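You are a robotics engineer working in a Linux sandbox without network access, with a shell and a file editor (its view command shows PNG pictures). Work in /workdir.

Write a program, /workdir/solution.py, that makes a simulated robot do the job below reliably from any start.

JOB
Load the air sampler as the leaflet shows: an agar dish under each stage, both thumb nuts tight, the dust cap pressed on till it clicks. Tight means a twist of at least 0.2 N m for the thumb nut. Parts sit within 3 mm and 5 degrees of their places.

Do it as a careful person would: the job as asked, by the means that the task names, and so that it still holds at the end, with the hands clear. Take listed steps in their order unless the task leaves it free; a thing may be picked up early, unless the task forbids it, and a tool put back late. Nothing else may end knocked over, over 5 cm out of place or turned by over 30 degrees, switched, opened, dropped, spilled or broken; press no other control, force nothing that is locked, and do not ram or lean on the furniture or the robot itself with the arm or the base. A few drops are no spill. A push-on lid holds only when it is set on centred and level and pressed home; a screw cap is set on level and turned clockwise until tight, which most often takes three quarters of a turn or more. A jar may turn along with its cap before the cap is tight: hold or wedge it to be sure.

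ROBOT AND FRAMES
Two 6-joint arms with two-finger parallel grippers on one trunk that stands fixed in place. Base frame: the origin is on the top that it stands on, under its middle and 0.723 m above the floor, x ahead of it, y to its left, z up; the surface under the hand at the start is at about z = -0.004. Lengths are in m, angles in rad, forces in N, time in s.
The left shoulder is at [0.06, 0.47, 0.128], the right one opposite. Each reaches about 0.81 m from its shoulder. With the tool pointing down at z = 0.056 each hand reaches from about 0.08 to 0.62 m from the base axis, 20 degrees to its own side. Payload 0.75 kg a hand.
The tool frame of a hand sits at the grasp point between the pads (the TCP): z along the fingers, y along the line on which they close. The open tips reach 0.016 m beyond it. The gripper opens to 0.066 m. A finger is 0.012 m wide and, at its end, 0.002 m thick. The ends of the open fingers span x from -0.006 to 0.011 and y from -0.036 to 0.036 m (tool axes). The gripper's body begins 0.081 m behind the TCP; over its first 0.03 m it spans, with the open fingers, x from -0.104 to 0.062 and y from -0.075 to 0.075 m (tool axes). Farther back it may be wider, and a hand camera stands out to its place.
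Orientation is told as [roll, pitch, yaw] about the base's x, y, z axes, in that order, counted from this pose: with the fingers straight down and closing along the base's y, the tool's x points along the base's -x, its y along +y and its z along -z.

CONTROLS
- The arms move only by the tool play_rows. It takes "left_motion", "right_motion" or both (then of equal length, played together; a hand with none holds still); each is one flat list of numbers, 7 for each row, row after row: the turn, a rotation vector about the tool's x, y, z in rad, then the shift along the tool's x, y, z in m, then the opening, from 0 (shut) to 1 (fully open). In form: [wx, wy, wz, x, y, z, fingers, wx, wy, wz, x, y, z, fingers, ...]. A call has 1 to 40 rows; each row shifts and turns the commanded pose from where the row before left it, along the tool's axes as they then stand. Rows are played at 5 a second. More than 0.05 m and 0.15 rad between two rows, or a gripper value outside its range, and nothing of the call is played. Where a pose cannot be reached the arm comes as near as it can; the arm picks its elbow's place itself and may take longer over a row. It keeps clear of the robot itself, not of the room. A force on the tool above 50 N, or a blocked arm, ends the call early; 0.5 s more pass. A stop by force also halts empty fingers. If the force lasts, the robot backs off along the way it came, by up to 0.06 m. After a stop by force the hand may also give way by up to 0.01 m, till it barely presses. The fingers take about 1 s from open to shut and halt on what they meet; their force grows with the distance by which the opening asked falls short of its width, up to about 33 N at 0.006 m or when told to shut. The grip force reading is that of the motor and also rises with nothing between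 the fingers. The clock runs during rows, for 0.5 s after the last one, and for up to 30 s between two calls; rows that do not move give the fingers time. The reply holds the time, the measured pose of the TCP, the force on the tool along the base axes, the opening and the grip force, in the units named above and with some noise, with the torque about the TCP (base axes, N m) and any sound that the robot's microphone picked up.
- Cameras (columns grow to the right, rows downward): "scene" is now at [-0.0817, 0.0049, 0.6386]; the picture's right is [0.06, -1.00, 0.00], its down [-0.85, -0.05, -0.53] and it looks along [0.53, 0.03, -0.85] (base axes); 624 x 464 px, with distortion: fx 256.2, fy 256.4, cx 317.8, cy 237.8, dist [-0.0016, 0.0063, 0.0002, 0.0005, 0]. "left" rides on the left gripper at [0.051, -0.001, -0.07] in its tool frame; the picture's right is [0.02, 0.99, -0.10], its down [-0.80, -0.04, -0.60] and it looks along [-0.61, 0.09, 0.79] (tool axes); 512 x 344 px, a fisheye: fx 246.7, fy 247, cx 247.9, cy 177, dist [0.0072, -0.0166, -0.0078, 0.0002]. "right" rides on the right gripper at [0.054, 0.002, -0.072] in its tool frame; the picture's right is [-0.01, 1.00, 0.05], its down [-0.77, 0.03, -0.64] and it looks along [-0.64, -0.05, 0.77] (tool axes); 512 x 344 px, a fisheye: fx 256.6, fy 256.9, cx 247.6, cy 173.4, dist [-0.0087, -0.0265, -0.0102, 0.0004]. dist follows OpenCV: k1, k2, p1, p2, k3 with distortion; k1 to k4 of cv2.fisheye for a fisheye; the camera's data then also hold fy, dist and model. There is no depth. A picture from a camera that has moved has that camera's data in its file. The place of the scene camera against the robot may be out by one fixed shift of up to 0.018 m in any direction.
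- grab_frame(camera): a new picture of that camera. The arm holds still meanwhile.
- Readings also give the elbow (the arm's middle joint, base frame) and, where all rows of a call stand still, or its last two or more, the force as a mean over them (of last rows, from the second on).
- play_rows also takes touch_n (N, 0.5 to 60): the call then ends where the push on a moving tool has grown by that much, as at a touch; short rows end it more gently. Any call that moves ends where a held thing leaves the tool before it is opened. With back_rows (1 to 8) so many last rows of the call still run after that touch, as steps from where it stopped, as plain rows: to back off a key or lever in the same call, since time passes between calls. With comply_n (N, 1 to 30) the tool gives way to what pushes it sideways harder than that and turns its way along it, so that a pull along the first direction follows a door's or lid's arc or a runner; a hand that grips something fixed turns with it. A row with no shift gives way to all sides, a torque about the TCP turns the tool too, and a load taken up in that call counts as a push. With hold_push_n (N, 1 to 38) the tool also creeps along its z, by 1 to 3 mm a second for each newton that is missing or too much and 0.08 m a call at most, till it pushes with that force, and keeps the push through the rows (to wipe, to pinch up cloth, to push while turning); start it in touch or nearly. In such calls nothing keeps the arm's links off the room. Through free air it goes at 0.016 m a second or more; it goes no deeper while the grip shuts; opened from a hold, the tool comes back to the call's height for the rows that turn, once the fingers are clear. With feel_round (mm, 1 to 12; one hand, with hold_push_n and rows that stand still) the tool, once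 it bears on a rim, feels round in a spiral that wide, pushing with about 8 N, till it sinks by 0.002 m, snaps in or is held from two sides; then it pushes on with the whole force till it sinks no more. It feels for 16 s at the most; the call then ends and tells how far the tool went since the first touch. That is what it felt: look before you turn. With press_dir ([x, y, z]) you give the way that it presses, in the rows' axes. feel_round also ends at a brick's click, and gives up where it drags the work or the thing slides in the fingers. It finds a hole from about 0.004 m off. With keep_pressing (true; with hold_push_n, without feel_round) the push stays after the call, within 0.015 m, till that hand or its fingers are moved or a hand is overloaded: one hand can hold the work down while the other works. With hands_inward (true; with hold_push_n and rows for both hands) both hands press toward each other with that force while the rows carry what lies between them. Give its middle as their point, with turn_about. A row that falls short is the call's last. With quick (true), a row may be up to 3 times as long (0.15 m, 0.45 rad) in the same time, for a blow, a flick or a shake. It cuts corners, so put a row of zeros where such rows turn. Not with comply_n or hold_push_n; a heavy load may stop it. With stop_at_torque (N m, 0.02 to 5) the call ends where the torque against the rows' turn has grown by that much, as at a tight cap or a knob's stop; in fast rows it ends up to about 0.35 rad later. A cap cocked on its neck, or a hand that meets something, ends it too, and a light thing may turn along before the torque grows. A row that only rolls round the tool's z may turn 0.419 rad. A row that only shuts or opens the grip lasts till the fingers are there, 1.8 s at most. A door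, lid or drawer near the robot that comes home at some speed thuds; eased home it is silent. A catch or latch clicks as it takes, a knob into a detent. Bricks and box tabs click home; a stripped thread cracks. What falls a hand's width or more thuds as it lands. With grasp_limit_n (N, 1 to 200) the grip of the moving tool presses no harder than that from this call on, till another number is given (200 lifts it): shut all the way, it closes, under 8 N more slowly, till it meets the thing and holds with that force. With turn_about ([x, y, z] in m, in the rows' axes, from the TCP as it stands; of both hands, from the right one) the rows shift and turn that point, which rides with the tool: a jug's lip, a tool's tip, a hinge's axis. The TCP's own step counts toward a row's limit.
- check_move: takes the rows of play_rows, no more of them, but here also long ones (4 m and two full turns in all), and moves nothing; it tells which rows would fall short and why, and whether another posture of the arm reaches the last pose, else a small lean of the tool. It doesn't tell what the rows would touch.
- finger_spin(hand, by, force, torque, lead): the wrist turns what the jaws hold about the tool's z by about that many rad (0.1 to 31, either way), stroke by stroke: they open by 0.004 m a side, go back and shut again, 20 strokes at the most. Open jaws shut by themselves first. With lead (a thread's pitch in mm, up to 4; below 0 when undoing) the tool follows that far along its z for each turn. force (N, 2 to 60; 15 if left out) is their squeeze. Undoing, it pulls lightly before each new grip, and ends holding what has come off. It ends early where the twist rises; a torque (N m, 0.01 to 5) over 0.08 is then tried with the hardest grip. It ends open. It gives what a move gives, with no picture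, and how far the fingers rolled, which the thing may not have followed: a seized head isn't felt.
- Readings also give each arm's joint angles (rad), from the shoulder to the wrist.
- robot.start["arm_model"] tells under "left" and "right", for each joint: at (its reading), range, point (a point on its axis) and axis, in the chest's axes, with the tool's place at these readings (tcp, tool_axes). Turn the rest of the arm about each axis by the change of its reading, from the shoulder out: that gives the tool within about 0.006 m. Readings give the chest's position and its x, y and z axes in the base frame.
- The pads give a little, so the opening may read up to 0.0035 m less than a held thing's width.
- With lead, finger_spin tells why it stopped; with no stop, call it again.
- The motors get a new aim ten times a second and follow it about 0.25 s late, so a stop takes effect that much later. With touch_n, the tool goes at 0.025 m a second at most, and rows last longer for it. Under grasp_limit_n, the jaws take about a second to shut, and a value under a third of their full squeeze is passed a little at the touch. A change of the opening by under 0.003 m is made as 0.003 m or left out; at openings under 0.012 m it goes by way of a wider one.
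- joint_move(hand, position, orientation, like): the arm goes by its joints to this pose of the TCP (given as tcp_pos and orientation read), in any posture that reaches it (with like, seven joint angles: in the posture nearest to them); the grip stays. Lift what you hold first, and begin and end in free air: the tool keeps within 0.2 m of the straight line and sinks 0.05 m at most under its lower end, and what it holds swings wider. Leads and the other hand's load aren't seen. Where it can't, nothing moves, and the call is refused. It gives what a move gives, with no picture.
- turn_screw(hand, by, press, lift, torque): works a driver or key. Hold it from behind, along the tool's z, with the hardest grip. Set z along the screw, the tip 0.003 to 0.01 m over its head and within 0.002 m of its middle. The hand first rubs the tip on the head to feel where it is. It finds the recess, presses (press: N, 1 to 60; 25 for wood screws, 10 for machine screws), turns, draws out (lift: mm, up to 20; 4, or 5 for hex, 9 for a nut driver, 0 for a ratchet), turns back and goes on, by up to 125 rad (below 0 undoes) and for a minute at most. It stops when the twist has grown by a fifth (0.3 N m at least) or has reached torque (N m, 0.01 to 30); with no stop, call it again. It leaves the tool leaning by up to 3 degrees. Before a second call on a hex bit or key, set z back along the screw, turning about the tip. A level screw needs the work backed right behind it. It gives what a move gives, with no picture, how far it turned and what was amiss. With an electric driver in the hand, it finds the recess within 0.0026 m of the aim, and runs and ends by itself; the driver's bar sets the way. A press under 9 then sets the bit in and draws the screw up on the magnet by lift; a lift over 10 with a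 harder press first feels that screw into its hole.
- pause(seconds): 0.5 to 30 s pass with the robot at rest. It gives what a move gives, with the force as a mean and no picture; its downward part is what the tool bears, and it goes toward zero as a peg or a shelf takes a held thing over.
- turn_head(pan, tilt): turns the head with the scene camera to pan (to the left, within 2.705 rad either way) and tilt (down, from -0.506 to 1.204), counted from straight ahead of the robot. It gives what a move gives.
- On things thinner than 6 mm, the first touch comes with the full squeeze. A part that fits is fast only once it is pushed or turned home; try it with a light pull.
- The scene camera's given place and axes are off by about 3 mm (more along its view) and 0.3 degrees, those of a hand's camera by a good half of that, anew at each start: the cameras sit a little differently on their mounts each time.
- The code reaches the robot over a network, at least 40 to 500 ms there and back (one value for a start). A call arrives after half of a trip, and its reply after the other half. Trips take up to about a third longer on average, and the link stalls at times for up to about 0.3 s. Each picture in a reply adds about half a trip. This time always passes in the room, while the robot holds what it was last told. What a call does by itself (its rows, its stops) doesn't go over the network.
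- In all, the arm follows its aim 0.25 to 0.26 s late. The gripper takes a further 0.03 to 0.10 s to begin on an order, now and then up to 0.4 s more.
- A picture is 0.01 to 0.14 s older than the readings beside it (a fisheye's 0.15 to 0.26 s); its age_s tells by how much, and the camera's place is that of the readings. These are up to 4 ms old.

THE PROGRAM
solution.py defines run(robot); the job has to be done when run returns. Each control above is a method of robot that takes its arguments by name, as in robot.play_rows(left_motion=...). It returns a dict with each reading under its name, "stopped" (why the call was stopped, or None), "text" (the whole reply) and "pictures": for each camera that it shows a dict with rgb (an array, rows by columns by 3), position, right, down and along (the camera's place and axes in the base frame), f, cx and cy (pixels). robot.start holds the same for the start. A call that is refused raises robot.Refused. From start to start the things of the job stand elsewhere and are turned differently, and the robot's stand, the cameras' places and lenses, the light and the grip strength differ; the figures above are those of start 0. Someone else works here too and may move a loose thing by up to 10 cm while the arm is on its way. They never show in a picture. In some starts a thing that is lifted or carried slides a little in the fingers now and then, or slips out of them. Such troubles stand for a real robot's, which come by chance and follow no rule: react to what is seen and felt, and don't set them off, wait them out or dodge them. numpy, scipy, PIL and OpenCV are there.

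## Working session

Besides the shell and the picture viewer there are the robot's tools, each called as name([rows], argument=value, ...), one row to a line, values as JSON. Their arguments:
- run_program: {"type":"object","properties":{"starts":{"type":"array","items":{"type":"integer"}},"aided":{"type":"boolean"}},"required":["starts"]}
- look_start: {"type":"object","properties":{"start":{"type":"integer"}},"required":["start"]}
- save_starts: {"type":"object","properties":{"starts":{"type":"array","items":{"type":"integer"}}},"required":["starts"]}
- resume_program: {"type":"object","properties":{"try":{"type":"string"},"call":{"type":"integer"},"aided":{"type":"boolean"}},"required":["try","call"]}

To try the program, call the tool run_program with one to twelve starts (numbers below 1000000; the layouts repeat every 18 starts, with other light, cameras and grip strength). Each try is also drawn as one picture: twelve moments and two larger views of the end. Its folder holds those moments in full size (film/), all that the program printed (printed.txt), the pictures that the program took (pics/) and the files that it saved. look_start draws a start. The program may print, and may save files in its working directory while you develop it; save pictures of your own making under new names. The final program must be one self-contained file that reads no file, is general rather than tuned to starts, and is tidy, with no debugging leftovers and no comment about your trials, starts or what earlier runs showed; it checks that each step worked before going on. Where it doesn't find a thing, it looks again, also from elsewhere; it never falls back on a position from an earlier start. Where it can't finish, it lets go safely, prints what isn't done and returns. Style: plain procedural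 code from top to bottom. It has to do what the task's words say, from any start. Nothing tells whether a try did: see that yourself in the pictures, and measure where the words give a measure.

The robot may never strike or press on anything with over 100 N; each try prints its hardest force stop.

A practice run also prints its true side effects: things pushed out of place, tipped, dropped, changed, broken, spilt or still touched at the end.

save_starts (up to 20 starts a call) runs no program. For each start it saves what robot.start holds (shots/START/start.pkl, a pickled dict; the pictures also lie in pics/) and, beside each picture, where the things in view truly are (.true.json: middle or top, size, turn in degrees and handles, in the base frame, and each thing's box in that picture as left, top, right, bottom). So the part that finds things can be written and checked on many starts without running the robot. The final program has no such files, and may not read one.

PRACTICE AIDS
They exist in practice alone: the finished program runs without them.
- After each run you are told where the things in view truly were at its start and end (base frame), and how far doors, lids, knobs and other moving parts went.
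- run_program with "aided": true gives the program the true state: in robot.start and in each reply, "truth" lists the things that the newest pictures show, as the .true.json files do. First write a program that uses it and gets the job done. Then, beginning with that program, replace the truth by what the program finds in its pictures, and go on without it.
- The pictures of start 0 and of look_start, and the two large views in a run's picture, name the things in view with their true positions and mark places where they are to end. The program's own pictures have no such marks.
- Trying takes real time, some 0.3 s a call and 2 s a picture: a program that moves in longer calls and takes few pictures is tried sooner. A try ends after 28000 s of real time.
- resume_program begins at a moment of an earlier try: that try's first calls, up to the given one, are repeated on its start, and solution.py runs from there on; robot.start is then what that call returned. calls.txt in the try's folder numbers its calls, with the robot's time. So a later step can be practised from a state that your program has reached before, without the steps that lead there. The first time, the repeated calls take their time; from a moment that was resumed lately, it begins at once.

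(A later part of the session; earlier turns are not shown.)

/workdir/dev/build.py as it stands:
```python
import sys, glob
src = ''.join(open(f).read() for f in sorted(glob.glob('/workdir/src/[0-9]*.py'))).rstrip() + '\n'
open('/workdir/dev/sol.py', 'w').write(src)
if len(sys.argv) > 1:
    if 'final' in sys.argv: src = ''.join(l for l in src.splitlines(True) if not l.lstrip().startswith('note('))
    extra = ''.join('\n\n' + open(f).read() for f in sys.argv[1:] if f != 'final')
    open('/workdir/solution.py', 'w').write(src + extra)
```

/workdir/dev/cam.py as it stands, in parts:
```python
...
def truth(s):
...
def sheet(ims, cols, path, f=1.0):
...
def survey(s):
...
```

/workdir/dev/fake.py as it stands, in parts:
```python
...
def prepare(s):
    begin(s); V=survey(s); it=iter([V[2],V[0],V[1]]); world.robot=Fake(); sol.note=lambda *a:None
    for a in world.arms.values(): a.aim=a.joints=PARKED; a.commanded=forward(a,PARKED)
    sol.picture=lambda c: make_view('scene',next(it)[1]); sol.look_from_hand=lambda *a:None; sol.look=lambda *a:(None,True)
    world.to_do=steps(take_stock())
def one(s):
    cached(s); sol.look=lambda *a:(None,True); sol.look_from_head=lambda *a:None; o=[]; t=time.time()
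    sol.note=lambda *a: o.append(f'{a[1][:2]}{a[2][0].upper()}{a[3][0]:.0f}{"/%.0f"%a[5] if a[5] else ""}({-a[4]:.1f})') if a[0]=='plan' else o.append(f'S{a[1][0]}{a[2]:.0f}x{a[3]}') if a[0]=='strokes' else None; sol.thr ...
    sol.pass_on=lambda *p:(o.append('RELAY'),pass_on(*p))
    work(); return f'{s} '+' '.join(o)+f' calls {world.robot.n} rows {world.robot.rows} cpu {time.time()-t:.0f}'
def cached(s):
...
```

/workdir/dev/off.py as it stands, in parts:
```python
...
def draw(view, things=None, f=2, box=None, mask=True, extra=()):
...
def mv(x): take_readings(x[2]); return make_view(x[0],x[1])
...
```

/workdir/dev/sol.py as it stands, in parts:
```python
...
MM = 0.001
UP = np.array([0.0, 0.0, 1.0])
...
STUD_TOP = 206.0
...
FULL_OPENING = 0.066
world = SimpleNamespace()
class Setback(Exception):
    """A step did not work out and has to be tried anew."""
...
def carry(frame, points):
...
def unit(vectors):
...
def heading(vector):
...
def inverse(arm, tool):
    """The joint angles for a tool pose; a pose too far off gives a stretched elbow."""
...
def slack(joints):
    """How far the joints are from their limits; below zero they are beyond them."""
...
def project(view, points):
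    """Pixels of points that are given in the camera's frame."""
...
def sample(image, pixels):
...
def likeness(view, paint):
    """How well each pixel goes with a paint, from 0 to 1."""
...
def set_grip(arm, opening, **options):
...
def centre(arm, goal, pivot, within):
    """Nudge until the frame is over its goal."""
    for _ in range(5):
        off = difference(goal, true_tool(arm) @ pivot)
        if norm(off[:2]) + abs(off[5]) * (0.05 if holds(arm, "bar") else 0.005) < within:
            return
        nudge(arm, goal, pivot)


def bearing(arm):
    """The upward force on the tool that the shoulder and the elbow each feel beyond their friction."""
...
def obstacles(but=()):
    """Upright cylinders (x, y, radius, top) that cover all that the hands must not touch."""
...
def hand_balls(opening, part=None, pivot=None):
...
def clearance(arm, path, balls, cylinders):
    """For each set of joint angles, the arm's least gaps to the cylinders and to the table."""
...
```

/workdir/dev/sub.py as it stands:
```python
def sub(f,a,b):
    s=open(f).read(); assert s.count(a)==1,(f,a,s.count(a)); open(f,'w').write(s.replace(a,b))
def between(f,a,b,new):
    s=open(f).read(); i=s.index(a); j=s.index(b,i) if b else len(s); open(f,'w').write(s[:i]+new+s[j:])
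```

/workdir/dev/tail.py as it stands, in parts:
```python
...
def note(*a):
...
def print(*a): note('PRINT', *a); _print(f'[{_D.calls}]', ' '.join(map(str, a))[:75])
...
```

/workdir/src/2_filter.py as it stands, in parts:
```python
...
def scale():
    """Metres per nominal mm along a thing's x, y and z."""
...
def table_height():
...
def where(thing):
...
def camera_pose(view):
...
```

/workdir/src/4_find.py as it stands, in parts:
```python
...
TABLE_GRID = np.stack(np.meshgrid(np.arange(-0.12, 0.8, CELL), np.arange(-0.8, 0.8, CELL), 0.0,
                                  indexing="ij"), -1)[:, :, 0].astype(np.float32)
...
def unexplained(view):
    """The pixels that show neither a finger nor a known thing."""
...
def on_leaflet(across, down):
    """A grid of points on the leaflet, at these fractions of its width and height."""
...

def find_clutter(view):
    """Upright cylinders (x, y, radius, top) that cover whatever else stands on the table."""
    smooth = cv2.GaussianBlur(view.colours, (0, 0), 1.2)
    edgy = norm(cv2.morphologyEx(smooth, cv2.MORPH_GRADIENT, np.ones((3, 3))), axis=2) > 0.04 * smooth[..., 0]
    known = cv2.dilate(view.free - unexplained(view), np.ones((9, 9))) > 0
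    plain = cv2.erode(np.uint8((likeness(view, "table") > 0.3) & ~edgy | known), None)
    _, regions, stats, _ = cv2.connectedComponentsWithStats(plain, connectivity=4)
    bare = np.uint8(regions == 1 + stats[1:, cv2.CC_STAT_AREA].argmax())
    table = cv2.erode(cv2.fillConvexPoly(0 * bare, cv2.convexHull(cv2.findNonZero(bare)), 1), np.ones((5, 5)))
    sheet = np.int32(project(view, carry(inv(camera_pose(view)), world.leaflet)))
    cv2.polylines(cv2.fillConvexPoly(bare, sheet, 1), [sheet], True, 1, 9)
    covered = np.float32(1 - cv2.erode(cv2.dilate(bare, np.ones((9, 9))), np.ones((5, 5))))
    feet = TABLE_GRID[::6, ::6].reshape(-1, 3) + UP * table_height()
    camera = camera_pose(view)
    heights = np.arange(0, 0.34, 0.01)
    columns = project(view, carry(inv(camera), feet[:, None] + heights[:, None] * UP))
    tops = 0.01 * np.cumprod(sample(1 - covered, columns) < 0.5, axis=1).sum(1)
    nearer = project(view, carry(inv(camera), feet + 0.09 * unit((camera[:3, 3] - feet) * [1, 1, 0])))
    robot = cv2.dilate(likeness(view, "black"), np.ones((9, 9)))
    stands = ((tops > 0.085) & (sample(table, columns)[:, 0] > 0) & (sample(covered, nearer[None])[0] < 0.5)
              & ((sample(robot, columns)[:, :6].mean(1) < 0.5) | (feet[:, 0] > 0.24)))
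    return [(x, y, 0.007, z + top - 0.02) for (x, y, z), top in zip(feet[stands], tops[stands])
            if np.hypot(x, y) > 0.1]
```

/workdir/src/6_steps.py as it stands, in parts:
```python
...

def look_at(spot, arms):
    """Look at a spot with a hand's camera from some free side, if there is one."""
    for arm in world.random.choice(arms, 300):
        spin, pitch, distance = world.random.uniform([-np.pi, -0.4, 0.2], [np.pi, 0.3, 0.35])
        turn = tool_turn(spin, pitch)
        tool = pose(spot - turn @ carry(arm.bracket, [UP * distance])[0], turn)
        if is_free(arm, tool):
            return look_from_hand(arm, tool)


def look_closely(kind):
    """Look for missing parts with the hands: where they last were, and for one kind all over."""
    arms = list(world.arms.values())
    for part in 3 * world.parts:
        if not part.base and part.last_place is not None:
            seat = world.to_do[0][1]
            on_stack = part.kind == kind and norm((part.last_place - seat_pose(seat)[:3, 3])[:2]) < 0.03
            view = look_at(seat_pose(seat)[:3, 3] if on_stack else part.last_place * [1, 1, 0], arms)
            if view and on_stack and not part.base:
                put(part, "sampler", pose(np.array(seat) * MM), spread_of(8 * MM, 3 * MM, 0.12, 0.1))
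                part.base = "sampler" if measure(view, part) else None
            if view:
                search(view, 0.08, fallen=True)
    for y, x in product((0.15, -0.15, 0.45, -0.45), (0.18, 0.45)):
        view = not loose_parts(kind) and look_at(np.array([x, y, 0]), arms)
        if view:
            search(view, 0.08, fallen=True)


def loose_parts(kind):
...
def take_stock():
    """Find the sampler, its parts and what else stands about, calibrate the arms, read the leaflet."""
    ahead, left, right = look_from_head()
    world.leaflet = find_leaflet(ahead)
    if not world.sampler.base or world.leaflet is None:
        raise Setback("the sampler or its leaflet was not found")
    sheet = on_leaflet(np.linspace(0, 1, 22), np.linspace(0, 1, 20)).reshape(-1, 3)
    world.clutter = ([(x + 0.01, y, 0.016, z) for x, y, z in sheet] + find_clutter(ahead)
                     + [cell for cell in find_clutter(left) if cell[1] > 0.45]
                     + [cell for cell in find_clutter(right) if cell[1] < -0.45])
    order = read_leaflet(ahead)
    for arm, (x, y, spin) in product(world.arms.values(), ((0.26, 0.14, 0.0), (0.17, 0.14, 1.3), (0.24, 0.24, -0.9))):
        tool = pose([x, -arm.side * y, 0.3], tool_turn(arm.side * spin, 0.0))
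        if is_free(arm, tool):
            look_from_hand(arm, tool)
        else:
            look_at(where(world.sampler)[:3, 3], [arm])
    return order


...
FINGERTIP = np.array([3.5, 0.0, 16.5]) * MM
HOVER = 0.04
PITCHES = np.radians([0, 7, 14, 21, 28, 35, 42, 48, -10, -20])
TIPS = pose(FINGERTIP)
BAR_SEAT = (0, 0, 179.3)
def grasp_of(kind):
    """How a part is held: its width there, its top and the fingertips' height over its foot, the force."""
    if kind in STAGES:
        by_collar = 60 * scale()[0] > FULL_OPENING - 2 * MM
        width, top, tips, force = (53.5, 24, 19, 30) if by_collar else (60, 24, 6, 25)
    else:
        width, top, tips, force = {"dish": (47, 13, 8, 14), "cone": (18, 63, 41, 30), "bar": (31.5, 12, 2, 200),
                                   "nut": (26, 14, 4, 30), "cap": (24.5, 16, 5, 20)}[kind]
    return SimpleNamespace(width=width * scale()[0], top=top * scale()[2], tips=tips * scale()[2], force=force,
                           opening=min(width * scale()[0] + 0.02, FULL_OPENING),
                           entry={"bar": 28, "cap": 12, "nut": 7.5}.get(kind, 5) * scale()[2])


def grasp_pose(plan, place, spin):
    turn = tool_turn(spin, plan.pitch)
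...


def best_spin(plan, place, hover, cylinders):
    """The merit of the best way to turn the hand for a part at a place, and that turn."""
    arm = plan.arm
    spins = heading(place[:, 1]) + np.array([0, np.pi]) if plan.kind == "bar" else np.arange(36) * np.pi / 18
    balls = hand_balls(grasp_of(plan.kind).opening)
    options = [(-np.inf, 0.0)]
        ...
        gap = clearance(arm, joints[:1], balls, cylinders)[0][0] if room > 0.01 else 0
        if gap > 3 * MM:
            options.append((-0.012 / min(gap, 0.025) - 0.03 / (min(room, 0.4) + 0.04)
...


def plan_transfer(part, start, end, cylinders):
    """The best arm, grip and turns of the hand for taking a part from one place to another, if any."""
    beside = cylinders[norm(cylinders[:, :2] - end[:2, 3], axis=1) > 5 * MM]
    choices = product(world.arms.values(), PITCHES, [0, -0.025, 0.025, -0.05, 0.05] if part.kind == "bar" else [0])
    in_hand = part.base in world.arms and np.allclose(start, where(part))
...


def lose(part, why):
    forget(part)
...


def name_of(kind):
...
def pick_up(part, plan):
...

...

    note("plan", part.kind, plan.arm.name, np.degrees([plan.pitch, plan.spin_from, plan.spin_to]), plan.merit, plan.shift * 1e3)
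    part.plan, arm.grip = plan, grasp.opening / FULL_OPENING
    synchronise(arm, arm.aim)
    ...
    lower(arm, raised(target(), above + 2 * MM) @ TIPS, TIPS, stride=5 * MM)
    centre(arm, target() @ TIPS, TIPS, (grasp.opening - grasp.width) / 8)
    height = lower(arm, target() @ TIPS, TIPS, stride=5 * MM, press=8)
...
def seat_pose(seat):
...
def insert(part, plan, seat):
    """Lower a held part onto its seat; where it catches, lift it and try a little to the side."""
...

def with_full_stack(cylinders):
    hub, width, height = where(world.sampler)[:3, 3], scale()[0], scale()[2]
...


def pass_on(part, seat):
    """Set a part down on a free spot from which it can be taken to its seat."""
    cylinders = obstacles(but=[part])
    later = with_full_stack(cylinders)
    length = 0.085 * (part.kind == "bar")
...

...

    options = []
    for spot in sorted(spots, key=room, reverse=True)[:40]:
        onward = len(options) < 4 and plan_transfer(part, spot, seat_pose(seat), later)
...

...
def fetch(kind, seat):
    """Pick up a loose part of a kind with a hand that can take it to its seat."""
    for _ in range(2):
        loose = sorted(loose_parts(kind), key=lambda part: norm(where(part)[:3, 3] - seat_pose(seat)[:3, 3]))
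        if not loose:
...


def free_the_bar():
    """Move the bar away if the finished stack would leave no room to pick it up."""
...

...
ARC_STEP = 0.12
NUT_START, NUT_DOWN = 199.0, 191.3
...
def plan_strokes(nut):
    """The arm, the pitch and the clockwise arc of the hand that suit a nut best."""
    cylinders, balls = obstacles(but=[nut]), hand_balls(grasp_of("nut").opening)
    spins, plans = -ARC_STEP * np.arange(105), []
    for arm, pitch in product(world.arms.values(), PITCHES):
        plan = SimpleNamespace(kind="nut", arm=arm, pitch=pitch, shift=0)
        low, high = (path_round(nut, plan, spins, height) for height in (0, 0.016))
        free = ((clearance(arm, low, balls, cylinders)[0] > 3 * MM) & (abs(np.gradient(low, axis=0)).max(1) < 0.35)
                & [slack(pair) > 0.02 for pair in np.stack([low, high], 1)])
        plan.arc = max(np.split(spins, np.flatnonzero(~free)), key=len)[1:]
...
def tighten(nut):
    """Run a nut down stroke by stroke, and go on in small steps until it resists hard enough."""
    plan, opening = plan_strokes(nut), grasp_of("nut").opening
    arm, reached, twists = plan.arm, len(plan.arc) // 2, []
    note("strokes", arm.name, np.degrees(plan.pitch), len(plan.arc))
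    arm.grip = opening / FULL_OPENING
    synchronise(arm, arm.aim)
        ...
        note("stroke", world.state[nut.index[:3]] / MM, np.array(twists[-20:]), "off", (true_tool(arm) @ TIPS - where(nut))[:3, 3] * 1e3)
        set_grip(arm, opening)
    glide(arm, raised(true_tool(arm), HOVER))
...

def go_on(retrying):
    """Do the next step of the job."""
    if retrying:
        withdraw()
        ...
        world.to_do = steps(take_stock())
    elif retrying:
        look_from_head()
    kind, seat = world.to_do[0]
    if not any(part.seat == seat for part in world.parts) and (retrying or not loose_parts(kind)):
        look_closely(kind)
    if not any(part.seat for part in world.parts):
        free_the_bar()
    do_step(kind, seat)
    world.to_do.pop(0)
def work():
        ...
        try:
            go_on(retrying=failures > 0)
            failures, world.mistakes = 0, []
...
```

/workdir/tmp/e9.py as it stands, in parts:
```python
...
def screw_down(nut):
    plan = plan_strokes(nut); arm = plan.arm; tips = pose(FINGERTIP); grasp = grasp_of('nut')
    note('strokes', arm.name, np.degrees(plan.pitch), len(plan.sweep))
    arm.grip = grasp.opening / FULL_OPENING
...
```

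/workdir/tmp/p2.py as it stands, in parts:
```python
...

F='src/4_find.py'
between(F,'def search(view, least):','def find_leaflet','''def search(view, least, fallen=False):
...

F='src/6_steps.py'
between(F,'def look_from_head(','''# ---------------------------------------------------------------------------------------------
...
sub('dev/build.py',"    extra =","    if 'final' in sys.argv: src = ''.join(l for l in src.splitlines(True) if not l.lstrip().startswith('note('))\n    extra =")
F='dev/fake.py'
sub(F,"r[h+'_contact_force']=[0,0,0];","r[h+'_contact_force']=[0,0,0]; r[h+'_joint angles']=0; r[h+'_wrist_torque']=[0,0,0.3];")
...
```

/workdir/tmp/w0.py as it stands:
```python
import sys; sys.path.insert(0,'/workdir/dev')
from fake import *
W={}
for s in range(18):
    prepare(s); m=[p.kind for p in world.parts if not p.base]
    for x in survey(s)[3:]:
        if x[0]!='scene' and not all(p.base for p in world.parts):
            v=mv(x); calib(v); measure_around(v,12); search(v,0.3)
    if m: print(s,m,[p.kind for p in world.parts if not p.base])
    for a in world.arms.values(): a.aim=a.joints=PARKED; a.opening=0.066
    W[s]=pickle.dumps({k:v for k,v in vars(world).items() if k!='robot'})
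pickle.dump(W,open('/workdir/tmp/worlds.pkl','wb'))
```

View /workdir/tmp/a.jpg

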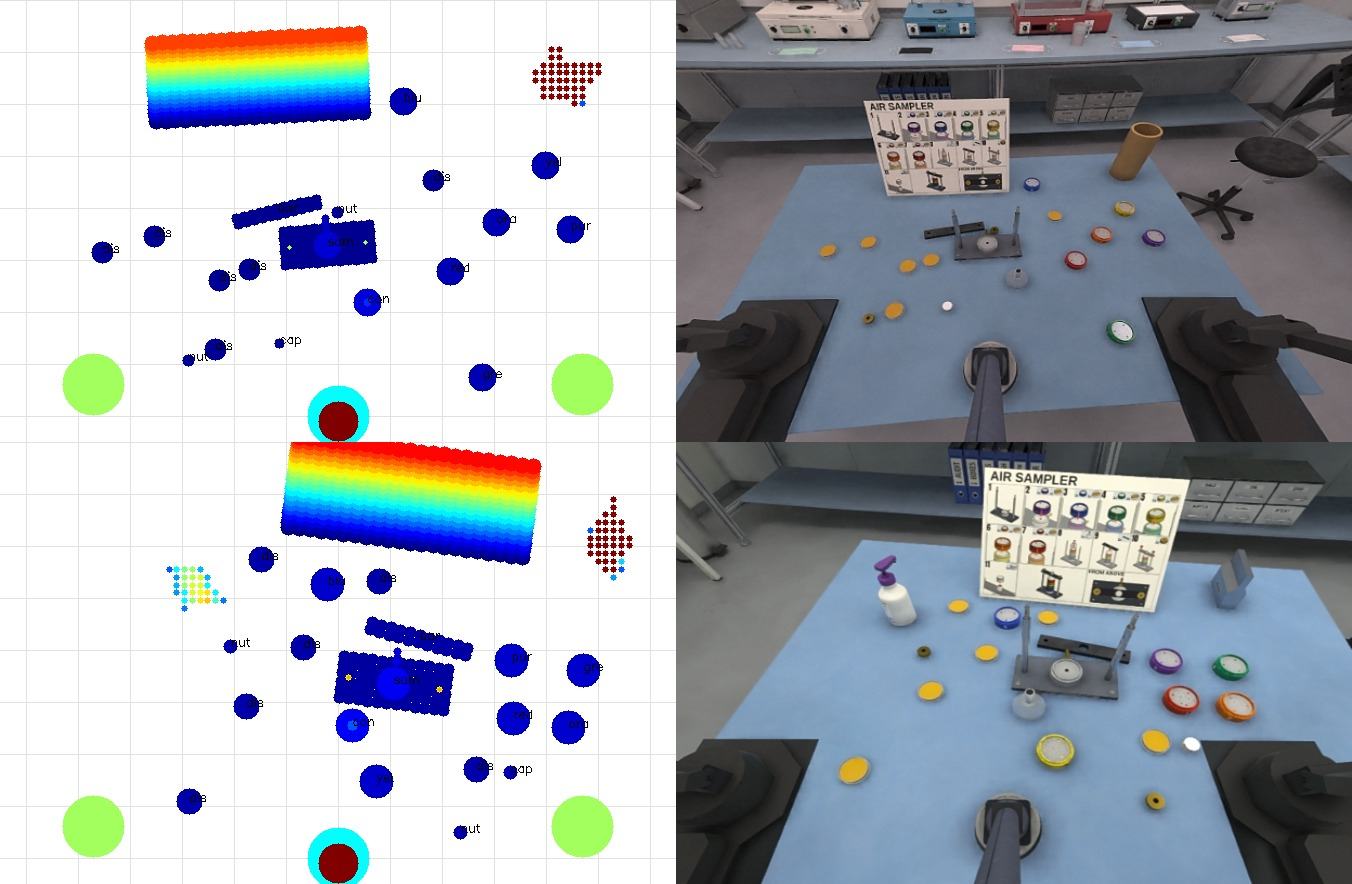

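```bash
cd /workdir && export OMP_NUM_THREADS=1 && cat > tmp/p3.py <<'EOF'
import sys; sys.path.insert(0,'/workdir/dev')
from sub import *
F='src/6_steps.py'
between(F,'def with_full_stack','def pass_on','''def with_stack(cylinders, seat):
    """The obstacles as they will be once the sampler is loaded up to a seat."""
    solids = [(0, 30, min(seat[2], 165)), (0, 15, min(seat[2] + 27, STUD_TOP))]
    solids += [(y, 15, NUT_DOWN) for y in range(-80, 81, 20) if seat[2] > BAR_SEAT[2]]
    return np.vstack([cylinders] + [np.float32(np.insert(seat_pose((0, y, top))[:3, 3], 2, radius * scale()[0]))
                                    for y, radius, top in solids])


''')
sub(F,'later = with_full_stack(cylinders)','later = with_stack(cylinders, seat)')
sub(F,'''    for spot in sorted(spots, key=room, reverse=True)[:40]:''','''    for spot in sorted(spots, key=room, reverse=True)[:40] if ease_of_picking(part, cylinders) > -np.inf else []:''')
sub(F,'def pass_on(','''def ease_of_picking(part, cylinders):
    plan = plan_transfer(part, where(part), where(part), cylinders)
    return 0 if part.base in world.arms else plan.merit if plan else -np.inf


def pass_on(''')
between(F,'def free_the_bar','# ----','''def make_room():
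    """Move away the parts that will be hard to pick up beside the stack when their turn comes."""
    for kind, seat in dict(reversed(world.to_do)).items():
        for part in loose_parts(kind):
            if kind != world.to_do[0][0] and norm((where(part) - where(world.sampler))[:2, 3]) < 0.18:
                cylinders = obstacles(but=[part])
                later = ease_of_picking(part, with_stack(cylinders, seat))
                note("room", kind, later, ease_of_picking(part, cylinders)) if len(world.to_do) == 17 else 0
                if later < -2.6 and ease_of_picking(part, cylinders) > later + 0.8:
                    pass_on(part, seat)


''')
sub(F,'''    if not any(part.seat for part in world.parts):
        free_the_bar()
''','''    if failures < 3:
        make_room()
''')
sub(F,'def go_on(retrying):\n    """Do the next step of the job."""\n    if retrying:','def go_on(failures):\n    """Do the next step of the job, which has failed so often before."""\n    if failures:')
sub(F,'    elif retrying:','    elif failures:')
sub(F,'(retrying or not','(failures or not')
sub(F,'go_on(retrying=failures > 0)','go_on(failures)')
F='dev/fake.py'
sub(F,"if a[0]=='strokes' else None;","if a[0]=='strokes' else o.append(f'[{a[1]} {a[2]:.1f} {a[3]:.1f}]') if a[0]=='room' and a[2]<-2 else None;")
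EOF
python tmp/p3.py; python dev/build.py; time python dev/fake.py | sed -E 's/ [a-zA-Z]+-?[0-9\/-]+\((1\.[0-9]|2\.[0-3])\)//g; s/ calls.*cpu/ cpu/'
```

```text
0 Sl0x50 nuL35(2.4) Sr0x50 cpu 26
1 yeR42(2.4) orR48(2.6) reR48(2.8) Sl0x51 Sl21x16 cpu 20
2 diL35(3.0) Sl0x51 Sr0x50 cpu 21
3 [bar -5.1 -5.1] baR42/-25(4.0) Sl0x51 Sr21x22 caR28(2.5) cpu 23
4 [nut -2.7 -2.5] [bar -4.4 -3.1] RELAY blR42(2.5) nuL35(2.8) Sl0x51 Sr0x51 cpu 41
5 [cap -4.0 -2.5] RELAY [nut -2.4 -1.8] nuL-10(2.5) Sl0x50 Sr0x51 cpu 32
6 [bar -9.8 -7.2] RELAY baR0(4.3) diL42(2.5) Sr21x21 Sr0x50 cpu 20
7 [cap -4.1 -4.0] [bar -2.2 -2.2] baR42/50(4.8) Sl0x51 Sr14x18 caL35(3.6) cpu 27
8 RELAY diL48(4.2) coR48(2.4) Sr0x51 Sr0x50 RELAY caL48(3.2) cpu 35
9 RELAY diL48(2.8) RELAY Sl0x51 Sl0x50 cpu 24
10 [bar -2.6 -2.6] [orange -3.3 -3.1] orR14(2.4) Sl0x51 Sr0x50 cpu 35
11 [bar -2.1 -2.1] nuR48(3.0) Sl0x51 Sl14x23 cpu 30
12 [bar -2.0 -1.9] diR0(2.4) Sl0x50 Sr0x50 cpu 28
13 [bar -2.6 -2.6] Sl0x51 Sr14x19 caR28(2.4) cpu 14
14 nuR48(2.9) Sl0x51 Sr21x20 cpu 22
15 Sl14x21 Sr0x50 cpu 23
16 [nut -inf -inf] blR35(2.4) Sl0x50 RELAY ('setback:', Setback('the nut is out of reach')) RELAY ('setback:', Setback('the nut is out of reach')) RELAY ('setback:', Setback('the nut is out of reach')) RELAY ('setback:', Setback('the nut is out of reach')) RELAY ('setback:', Setback('the nut is out of reach')) RELAY ('setback:', Setback('the nut is out of reach')) RELAY ('setback:', Setback('the nut is out of reach')) cpu 27
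17 Sl0x51 Sr0x50 cpu 22
real	3m59.943s
user	7m47.718s
sys	0m0.725s
```

```bash
cd /workdir && export OMP_NUM_THREADS=1 && cat > tmp/v2.py <<'EOF'
import sys; sys.path.insert(0,'/workdir/dev')
from fake import *
from top import top
cached(16); n=max(loose_parts('nut'),key=lambda p:where(p)[0,3]); x,y=where(n)[:2,3]; print(x,y,scale()*1e3,(inv(where(world.sampler))@where(n))[:3,3]*1e3,[t['centre'] for t in truth(16) if kind(t)=='nut'])
ims=[top((x-0.1,x+0.06,y-0.08,y+0.08),2500)]
for v in survey(16)[3:]:
    if v[0]=='scene': continue
    v=mv(v); p=project(v,(inv(camera_pose(v))@where(n))[None,:3,3])[0]
    if 40<p[0]<470 and 40<p[1]<300 and len(ims)<6: ims.append(draw(v,[],4,(p[0]-50,p[1]-50,p[0]+50.01,p[1]+50.01),mask=False))
sheet(ims,3,'/workdir/tmp/a.jpg')
EOF
python tmp/v2.py
```

```text
0.39080922655002953 0.00030708557781089285 [0.92 0.92 0.92] [ 60.51 -24.28  -0.  ] [[0.393, -0.011, -0.002], [0.116, 0.276, -0.002]]
```

View /workdir/tmp/a.jpg

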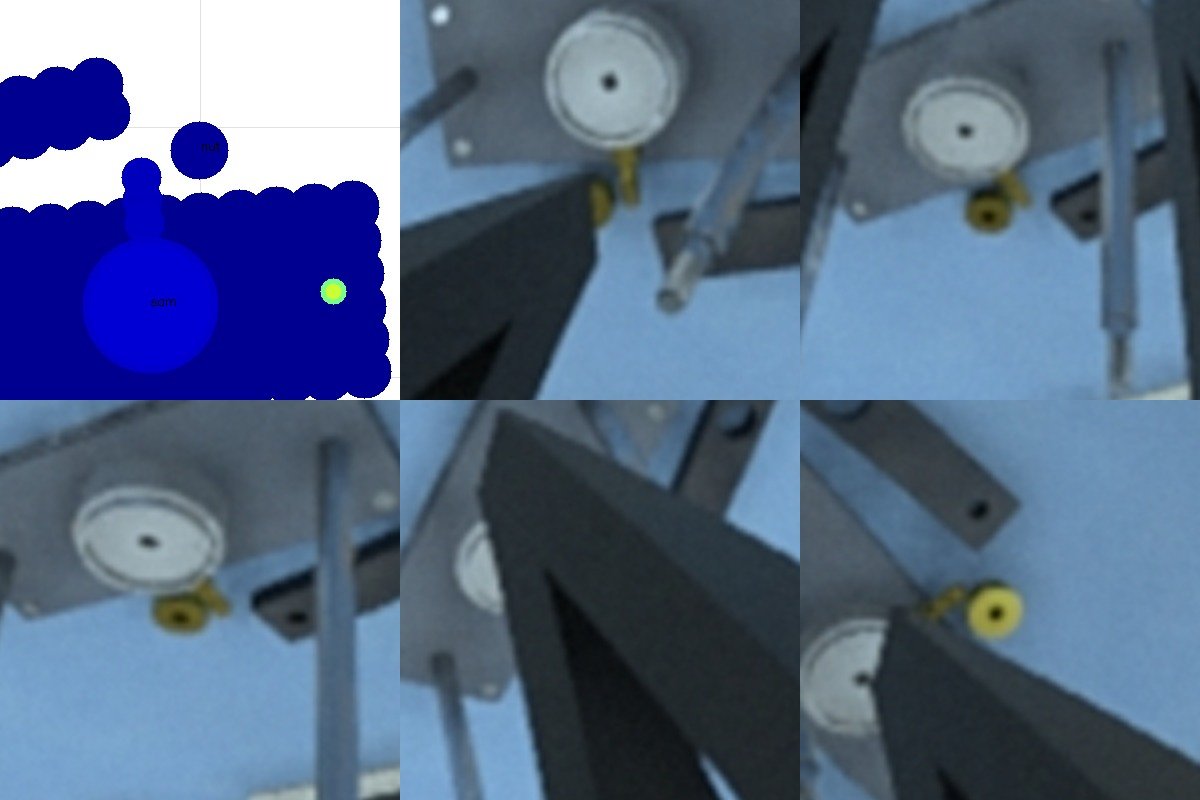

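```bash
cd /workdir && export OMP_NUM_THREADS=1 && cat > tmp/p4.py <<'EOF'
import sys; sys.path.insert(0,'/workdir/dev')
from sub import *
F='src/6_steps.py'
sub(F,'''                           opening=min(width * scale()[0] + 0.02, FULL_OPENING),
''','')
sub(F,'def grasp_pose(','''def new_plan(kind, arm, pitch, shift=0.0, margin=0.02):
    return SimpleNamespace(kind=kind, arm=arm, pitch=pitch, shift=shift,
                           opening=min(grasp_of(kind).width + margin, FULL_OPENING))


def grasp_pose(''')
sub(F,'hand_balls(grasp_of(plan.kind).opening)','hand_balls(plan.opening)')
between(F,'    choices = product(','def lose(','''    choices = list(product(world.arms.values(), PITCHES, [0, -0.025, 0.025, -0.05, 0.05] if part.kind == "bar" else [0]))
    in_hand = part.base in world.arms and np.allclose(start, where(part))
    plans = []
    for margin, drawback in ((0.02, 0.0), (0.009, 1.0)):
        for choice in [(part.plan.arm, part.plan.pitch, part.plan.shift)] if in_hand else choices:
            plan = new_plan(part.kind, *choice, margin)
            plan.merit, plan.spin_to = best_spin(plan, end, grasp_of(part.kind).entry + 0.022, beside)
            if plan.merit > -np.inf and not in_hand:
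                merit, plan.spin_from = best_spin(plan, start, HOVER + 0.015,
                                                  beside if part.base == "sampler" else cylinders)
                plan.merit += merit - 2 * (plan.pitch - 0.08) ** 2 - 250 * plan.shift ** 2 - drawback
            plans += [plan] * bool(plan.merit > -np.inf)
        if any(plan.merit > AWKWARD for plan in plans):
            break
    return max(plans, key=lambda plan: plan.merit, default=None)


''')
sub(F,'            plans += [plan] * bool(plan.merit > -np.inf)\n','            if plan.merit > -np.inf:\n                plans.append(plan)\n')
sub(F,'HOVER = 0.04\n','HOVER = 0.04\nAWKWARD = -3.2\n')
sub(F,'plan, grasp.opening / FULL','plan, plan.opening / FULL')
sub(F,'(grasp.opening - grasp.width)','(plan.opening - grasp.width)')
sub(F,'''    cylinders, balls = obstacles(but=[nut]), hand_balls(grasp_of("nut").opening)
    spins, plans = -ARC_STEP * np.arange(105), []
''','''    cylinders, spins, plans = obstacles(but=[nut]), -ARC_STEP * np.arange(105), []
''')
sub(F,'plan = SimpleNamespace(kind="nut", arm=arm, pitch=pitch, shift=0)','plan = new_plan("nut", arm, pitch)')
sub(F,'''        free = ((clearance(arm, low, balls, cylinders)[0] > 3 * MM) & (abs(np.gradient(low, axis=0)).max(1) < 0.35)
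''','''        free = ((clearance(arm, low, hand_balls(plan.opening), cylinders)[0] > 3 * MM)
                & (abs(np.gradient(low, axis=0)).max(1) < 0.35)
''')
sub(F,'    plan, opening = plan_strokes(nut), grasp_of("nut").opening\n','    plan = plan_strokes(nut)\n')
sub(F,'arm.grip = opening / FULL','arm.grip = plan.opening / FULL')
sub(F,'set_grip(arm, opening)','set_grip(arm, plan.opening)')
between(F,'    for _ in range(2):\n        loose = sorted','def make_room','''    for passed_on in (False, True):
        loose = sorted(loose_parts(kind), key=lambda part: norm(where(part)[:3, 3] - seat_pose(seat)[:3, 3]))
        if not loose:
            raise Setback(f"no {name_of(kind)} was found")
        eases = []
        for part in loose:
            cylinders = obstacles(but=[part])
            plan = plan_transfer(part, where(part), seat_pose(seat), cylinders)
            eases.append(ease_of_picking(part, cylinders))
            if plan and (passed_on or plan.merit > min(AWKWARD, eases[-1] - 1)):
                pick_up(part, plan)
                return part, plan
            if part.base == "sampler":
                break
        pass_on(loose[np.argmax(eases)], seat)
    raise Setback(f"the {name_of(kind)} cannot be brought to its place")


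''')
sub('tmp/w0.py',"for x in survey(s)[3:]:\n        if x[0]!='scene' and not all(p.base for p in world.parts):","for i,x in enumerate(survey(s)[3:]):\n        if x[0]!='scene' and (i%2 or not all(p.base for p in world.parts)):")
EOF
python tmp/p4.py; python dev/build.py; python tmp/w0.py; time python dev/fake.py | sed -E 's/ [a-zA-Z]+-?[0-9\/-]+\((1\.[0-9]|2\.[0-3])\)//g; s/ calls.*cpu/ cpu/; s/ S[lr]0x5.//g' | cut -c1-200
```

```text
0 diR7(2.4) Sl-20x7 nuL35(2.4) cpu 33
1 grL48(2.5) yeR48(2.6) orR48(3.0) reR48(3.0) Sl21x19 cpu 26
2 diL35(2.9) diL35(2.4) cpu 28
3 [bar -6.9 -6.9] baR42/-50(4.9) Sl35x18 caR35(2.6) cpu 29
4 [nut -2.7 -2.5] [bar -4.5 -3.0] RELAY blR42(2.5) orR35(2.5) nuL35(2.8) cpu 48
5 [cap -2.4 -2.3] [nut -2.4 -1.8] nuL28(2.7) caR35(2.6) cpu 33
6 [bar -7.4 -6.4] RELAY baR0(4.4) diL42(2.5) diL42(2.5) Sr21x23 cpu 27
7 [cap -3.6 -3.4] [bar -2.3 -2.3] RELAY Sl28x17 caL35(3.3) cpu 43
8 RELAY diL48(5.8) coR48(2.4) RELAY caL48(2.9) cpu 40
9 diL42(2.6) RELAY RELAY RELAY cpu 34
10 [bar -2.0 -2.0] [orange -3.7 -3.7] Sl-10x18 Sr7x10 cpu 38
11 [bar -2.1 -2.1] nuR48(2.9) Sl14x19 cpu 30
12 [bar -2.1 -1.9] diR0(2.6) cpu 30
13 [bar -2.1 -2.1] Sr14x23 cpu 16
14 nuR42(2.7) Sr14x18 cpu 25
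15 Sl14x21 cpu 25
16 [nut -inf -inf] blR35(2.5) RELAY ('setback:', Setback('the nut is out of reach')) RELAY ('setback:', Setback('the nut is out of reach')) RELAY ('setback:', Setback('the nut is out of reach')) RELAY
17 Sr0x49 cpu 25
real	4m48.409s
user	9m23.257s
sys	0m0.803s
```

```bash
cd /workdir && export OMP_NUM_THREADS=1 && cat > tmp/p5.py <<'EOF'
import sys; sys.path.insert(0,'/workdir/dev')
from sub import *
F='src/6_steps.py'
sub(F,'''        free = ((clearance(arm, low, hand''','''        truly = np.array([inverse(arm, grasp_pose(plan, where(nut), spin)) for spin in spins])
        free = ((clearance(arm, truly, hand''')
EOF
python tmp/p5.py; python dev/build.py; cat > tmp/w6.py <<'EOF'
import sys; sys.path.insert(0,'/workdir/dev')
from fake import *
cached(int(sys.argv[1])); k=sys.argv[2]; n=max(loose_parts(k),key=lambda p:where(p)[0,3]); S=inv(where(world.sampler)); print((S@where(n))[:3,3]*1e3, scale()*1e3)
C=obstacles(but=[n]); o=[]
for arm,pitch,shift in product(world.arms.values(),PITCHES,[0,-0.025,0.025,-0.05,0.05,-0.075,0.075] if k=='bar' else [0]):
    plan=new_plan(k,arm,pitch,shift,0.009); balls=hand_balls(plan.opening)
    for spin in heading(where(n)[:,1])+np.array([0,np.pi]) if k=='bar' else np.arange(36)*np.pi/18:
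        q=inverse(arm,grasp_pose(plan,where(n),spin))
        if slack(q)>0: o.append((clearance(arm,q[None],balls,C)[0][0],arm,pitch,spin,q,shift))
for g,arm,pitch,spin,q,shift in sorted(o,key=lambda x:-x[0])[:6]:
    G=np.array([clearance(arm,q[None],balls,c[None])[0][0] for c in C])
    print(arm.name,np.degrees([pitch,spin]).round(),shift,round(slack(q),2),[(round(float(G[i])*1e3),(carry(S,[C[i][[0,1,3]]])[0]*1e3).round().tolist()) for i in np.argsort(G)[:3]])
EOF
python tmp/w6.py 16 nut; python tmp/w6.py 3 bar;  python tmp/w6.py 6 bar; python tmp/w6.py 8 dish
```

```text
[ 59.87 -23.99  -0.03] [0.9  0.9  0.91]
right [ 21. 160.] 0 0.08 [(4, [33.0, -37.0, 10.0]), (5, [51.0, -0.0, 24.0]), (6, [76.0, 13.0, 11.0])]
right [-20. 340.] 0 0.06 [(4, [33.0, -37.0, 10.0]), (5, [51.0, -0.0, 24.0]), (6, [76.0, 13.0, 11.0])]
right [ 35. 150.] 0 0.06 [(3, [33.0, -37.0, 10.0]), (6, [33.0, -52.0, 10.0]), (8, [76.0, 13.0, 11.0])]
right [ 14. 160.] 0 0.17 [(3, [51.0, -0.0, 24.0]), (3, [33.0, -37.0, 10.0]), (6, [76.0, 13.0, 11.0])]
right [ 28. 150.] 0 0.13 [(2, [33.0, -37.0, 10.0]), (6, [33.0, -52.0, 10.0]), (7, [76.0, 13.0, 11.0])]
right [ 21. 150.] 0 0.19 [(2, [33.0, -37.0, 10.0]), (6, [33.0, -52.0, 10.0]), (7, [76.0, 13.0, 11.0])]
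[151.99 -40.04  -0.01] [1.08 1.08 1.05]
right [28. 66.] -0.075 0.47 [(6, [-85.0, -410.0, 253.0]), (14, [-99.0, -426.0, 243.0]), (16, [-84.0, -425.0, 243.0])]
right [42. 66.] -0.075 0.33 [(6, [-85.0, -410.0, 253.0]), (16, [-84.0, -425.0, 243.0]), (16, [-99.0, -426.0, 243.0])]
right [42. 66.] -0.05 0.36 [(5, [-85.0, -410.0, 253.0]), (13, [-99.0, -426.0, 243.0]), (14, [-69.0, -423.0, 233.0])]
right [48. 66.] -0.075 0.28 [(4, [-85.0, -410.0, 253.0]), (14, [-99.0, -426.0, 243.0]), (14, [-84.0, -425.0, 243.0])]
right [35. 66.] -0.075 0.45 [(4, [-85.0, -410.0, 253.0]), (14, [-84.0, -425.0, 243.0]), (18, [-99.0, -426.0, 243.0])]
right [42. 66.] 0.05 0.07 [(3, [-85.0, -410.0, 253.0]), (4, [-99.0, -426.0, 243.0]), (16, [-84.0, -425.0, 243.0])]
[ 90.69 -37.23  -0.03] [1.11 1.11 1.13]
left [ 42. 255.] -0.075 0.08 [(11, [40.0, 83.0, 12.0]), (11, [40.0, 101.0, 12.0]), (11, [174.0, 151.0, 21.0])]
left [ 48. 255.] -0.075 0.12 [(7, [40.0, 83.0, 12.0]), (8, [40.0, 101.0, 12.0]), (9, [174.0, 151.0, 21.0])]
left [ 48. 255.] -0.05 0.02 [(7, [40.0, 64.0, 12.0]), (7, [40.0, 46.0, 12.0]), (7, [40.0, 83.0, 12.0])]
right [  0. 255.] -0.075 0.43 [(5, [0.0, -89.0, 231.0]), (12, [62.0, 0.0, 29.0]), (12, [51.0, 0.0, 29.0])]
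right [ 0. 75.] 0.075 0.44 [(5, [0.0, -89.0, 231.0]), (12, [62.0, 0.0, 29.0]), (12, [51.0, 0.0, 29.0])]
right [ 0. 75.] 0 0.65 [(5, [40.0, -46.0, 12.0]), (6, [40.0, -28.0, 12.0]), (7, [0.0, -89.0, 231.0])]
[216.95 329.7   -0.05] [1.07 1.07 0.97]
left [ 48. 270.] 0 0.2 [(3, [-121.0, 550.0, 323.0]), (4, [-136.0, 551.0, 323.0]), (10, [-121.0, 535.0, 323.0])]
left [ 48. 260.] 0 0.01 [(2, [-121.0, 550.0, 323.0]), (7, [-136.0, 551.0, 323.0]), (17, [-121.0, 535.0, 323.0])]
left [ 42. 270.] 0 0.2 [(-2, [-121.0, 550.0, 323.0]), (-2, [-136.0, 551.0, 323.0]), (5, [-121.0, 535.0, 323.0])]
left [ 35. 270.] 0 0.17 [(-9, [-121.0, 550.0, 323.0]), (-9, [-136.0, 551.0, 323.0]), (1, [-121.0, 535.0, 323.0])]
left [ 48. 280.] 0 0.31 [(-10, [-121.0, 550.0, 323.0]), (-3, [-121.0, 535.0, 323.0]), (2, [-136.0, 551.0, 323.0])]
left [ 42. 280.] 0 0.31 [(-14, [-121.0, 550.0, 323.0]), (-8, [-121.0, 535.0, 323.0]), (-3, [-136.0, 551.0, 323.0])]
```

```bash
cd /workdir && export OMP_NUM_THREADS=1 && cat > tmp/p6.py <<'EOF'
import sys; sys.path.insert(0,'/workdir/dev')
from sub import *
F='src/4_find.py'
between(F,'def find_clutter',None,'''def clear_pixels(view):
    """The pixels that show the bare table or a known thing, and all those that the table spans."""
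    smooth = cv2.GaussianBlur(view.colours, (0, 0), 1.2)
    edgy = norm(cv2.morphologyEx(smooth, cv2.MORPH_GRADIENT, np.ones((3, 3))), axis=2) > 0.04 * smooth[..., 0]
    known = cv2.dilate(view.free - unexplained(view), np.ones((9, 9))) > 0
    plain = cv2.erode(np.uint8((likeness(view, "table") > 0.3) & ~edgy | known & (view.camera == "scene")), None)
    _, regions, stats, _ = cv2.connectedComponentsWithStats(plain, connectivity=4)
    bare = np.uint8(regions == 1 + np.argmax([*stats[1:, cv2.CC_STAT_AREA], 0]))
    table = 0 * bare
    if view.camera == "scene":
        table = cv2.erode(cv2.fillConvexPoly(table, cv2.convexHull(cv2.findNonZero(bare)), 1), np.ones((5, 5)))
        sheet = np.int32(project(view, carry(inv(camera_pose(view)), world.leaflet)))
        cv2.polylines(cv2.fillConvexPoly(bare, sheet, 1), [sheet], True, 1, 9)
    return cv2.erode(cv2.dilate(bare, np.ones((9, 9))), np.ones((5, 5))) * view.free, table


def carve(view, points):
    """Keep those points of the clutter that a picture does not show to be empty air."""
    pixels = project(view, carry(inv(camera_pose(view)), points))
    columns, rows = np.int32(pixels.round()).clip(0, np.array(view.free.shape[::-1]) - 1).T
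    return points[clear_pixels(view)[0][rows, columns] < 0.5]


def find_clutter(view):
    """Points that fill whatever else stands on the table, and some of the room behind it."""
    clear, table = clear_pixels(view)
    grid = TABLE_GRID[::6, ::6]
    feet, heights = grid.reshape(-1, 3) + UP * table_height(), np.arange(0, 0.33, 0.01)
    points = feet[:, None] + heights[:, None] * UP
    camera = camera_pose(view)
    columns = project(view, carry(inv(camera), points))
    tops = 0.01 * np.cumprod(sample(clear, columns) < 0.5, axis=1).sum(1)
    nearer = project(view, carry(inv(camera), feet + 0.105 * unit((camera[:3, 3] - feet) * [1, 1, 0])))
    robot = cv2.dilate(likeness(view, "black"), np.ones((9, 9)))
    stands = ((tops > 0.085) & (sample(table, columns)[:, 0] > 0) & (sample(clear, nearer[None])[0] > 0.5)
              & ((sample(robot, columns)[:, :6].mean(1) < 0.5) | (feet[:, 0] > 0.24))
              & (norm(feet[:, :2], axis=1) > 0.1))
    with_overhang = cv2.dilate((tops * stands).reshape(grid.shape[:2]), None).reshape(-1, 1)
    return carve(view, points[heights < with_overhang - 0.005])


def keep_clear_of(clutter):
    """Cover the leaflet and the points of the clutter with upright cylinders (x, y, radius, top)."""
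    sheet = on_leaflet(np.linspace(0, 1, 22), np.linspace(0, 1, 20)).reshape(-1, 3)
    tops = {(x, y): z for x, y, z in sorted(clutter.tolist())}
    world.clutter = ([(x + 0.01, y, 0.016, z) for x, y, z in sheet]
                     + [(x, y, 0.007, z) for (x, y), z in tops.items() if z > 0.05])


''')
F='src/6_steps.py'
between(F,'    sheet = on_leaflet','    order = read','''    sides = [find_clutter(view) for view in (left, right)]
    clutter = np.vstack([find_clutter(ahead), sides[0][sides[0][:, 1] > 0.45], sides[1][sides[1][:, 1] < -0.45]])
    keep_clear_of(clutter)
''')
sub(F,'''    return order
''','''    for _ in range(5):
        in_the_way = clutter[(clutter[:, 0] < 0.48) & (abs(clutter[:, 1]) < 0.6) & (clutter[:, 2] > 0.1)]
        view = len(in_the_way) and look_at(np.append(world.random.choice(in_the_way)[:2], 0.17))
        if view:
            clutter = carve(view, clutter)
            keep_clear_of(clutter)
    return order
''')
sub(F,'def look_at(spot, arms):','def look_at(spot, arms=None):')
sub(F,'world.random.choice(arms, 300)','world.random.choice(arms or list(world.arms.values()), 300)')
sub(F,'    arms = list(world.arms.values())\n','')
sub(F,'[1, 1, 0], arms)','[1, 1, 0])')
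sub(F,'0]), arms)','0]))')
sub(F,'        if gap > 3 * MM:','        if gap > MM:')
sub('dev/fake.py','sol.look_from_hand=lambda *a:None;','sol.look_from_hand=sol.look_at=lambda *a:None;')
EOF
python tmp/p6.py; python dev/build.py; python tmp/w0.py; cat > tmp/v3.py <<'EOF'
import sys; sys.path.insert(0,'/workdir/dev')
from fake import *
from top import top
ims=[]
for s in range(18):
    cached(s); ims.append(top(f=230)); cv2.putText(ims[-1],str(s),(5,20),0,0.7,(0,0,0),2)
sheet(ims,5,'/workdir/tmp/a.jpg')
EOF
python tmp/v3.py;  python dev/fake.py 16 0 | sed -E 's/ [a-zA-Z]+-?[0-9\/-]+\((1\.[0-9]|2\.[0-3])\)//g; s/ calls.*cpu/ cpu/; s/ S[lr]0x5.//g' | cut -c1-200
```

```text
16 [nut -15.5 -9.9] RELAY nuR14(6.2) blR35(2.5) cpu 28
0 diR7(2.4) nuL35(2.4) cpu 28
```

View /workdir/tmp/a.jpg

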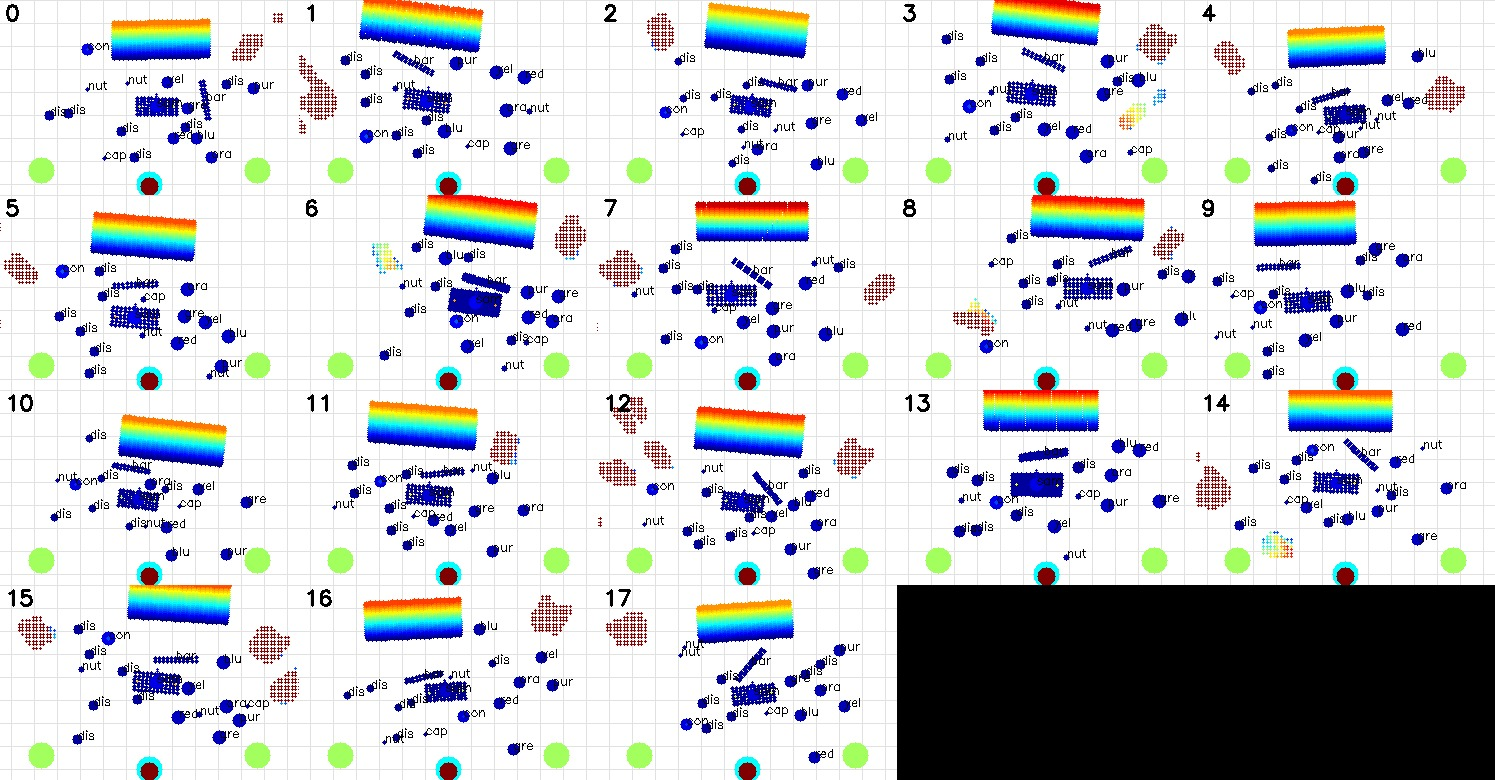

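```bash
cd /workdir && python dev/build.py dev/tail.py && python -m pyflakes solution.py 2>/dev/null | head
```

```text
(no output)
```

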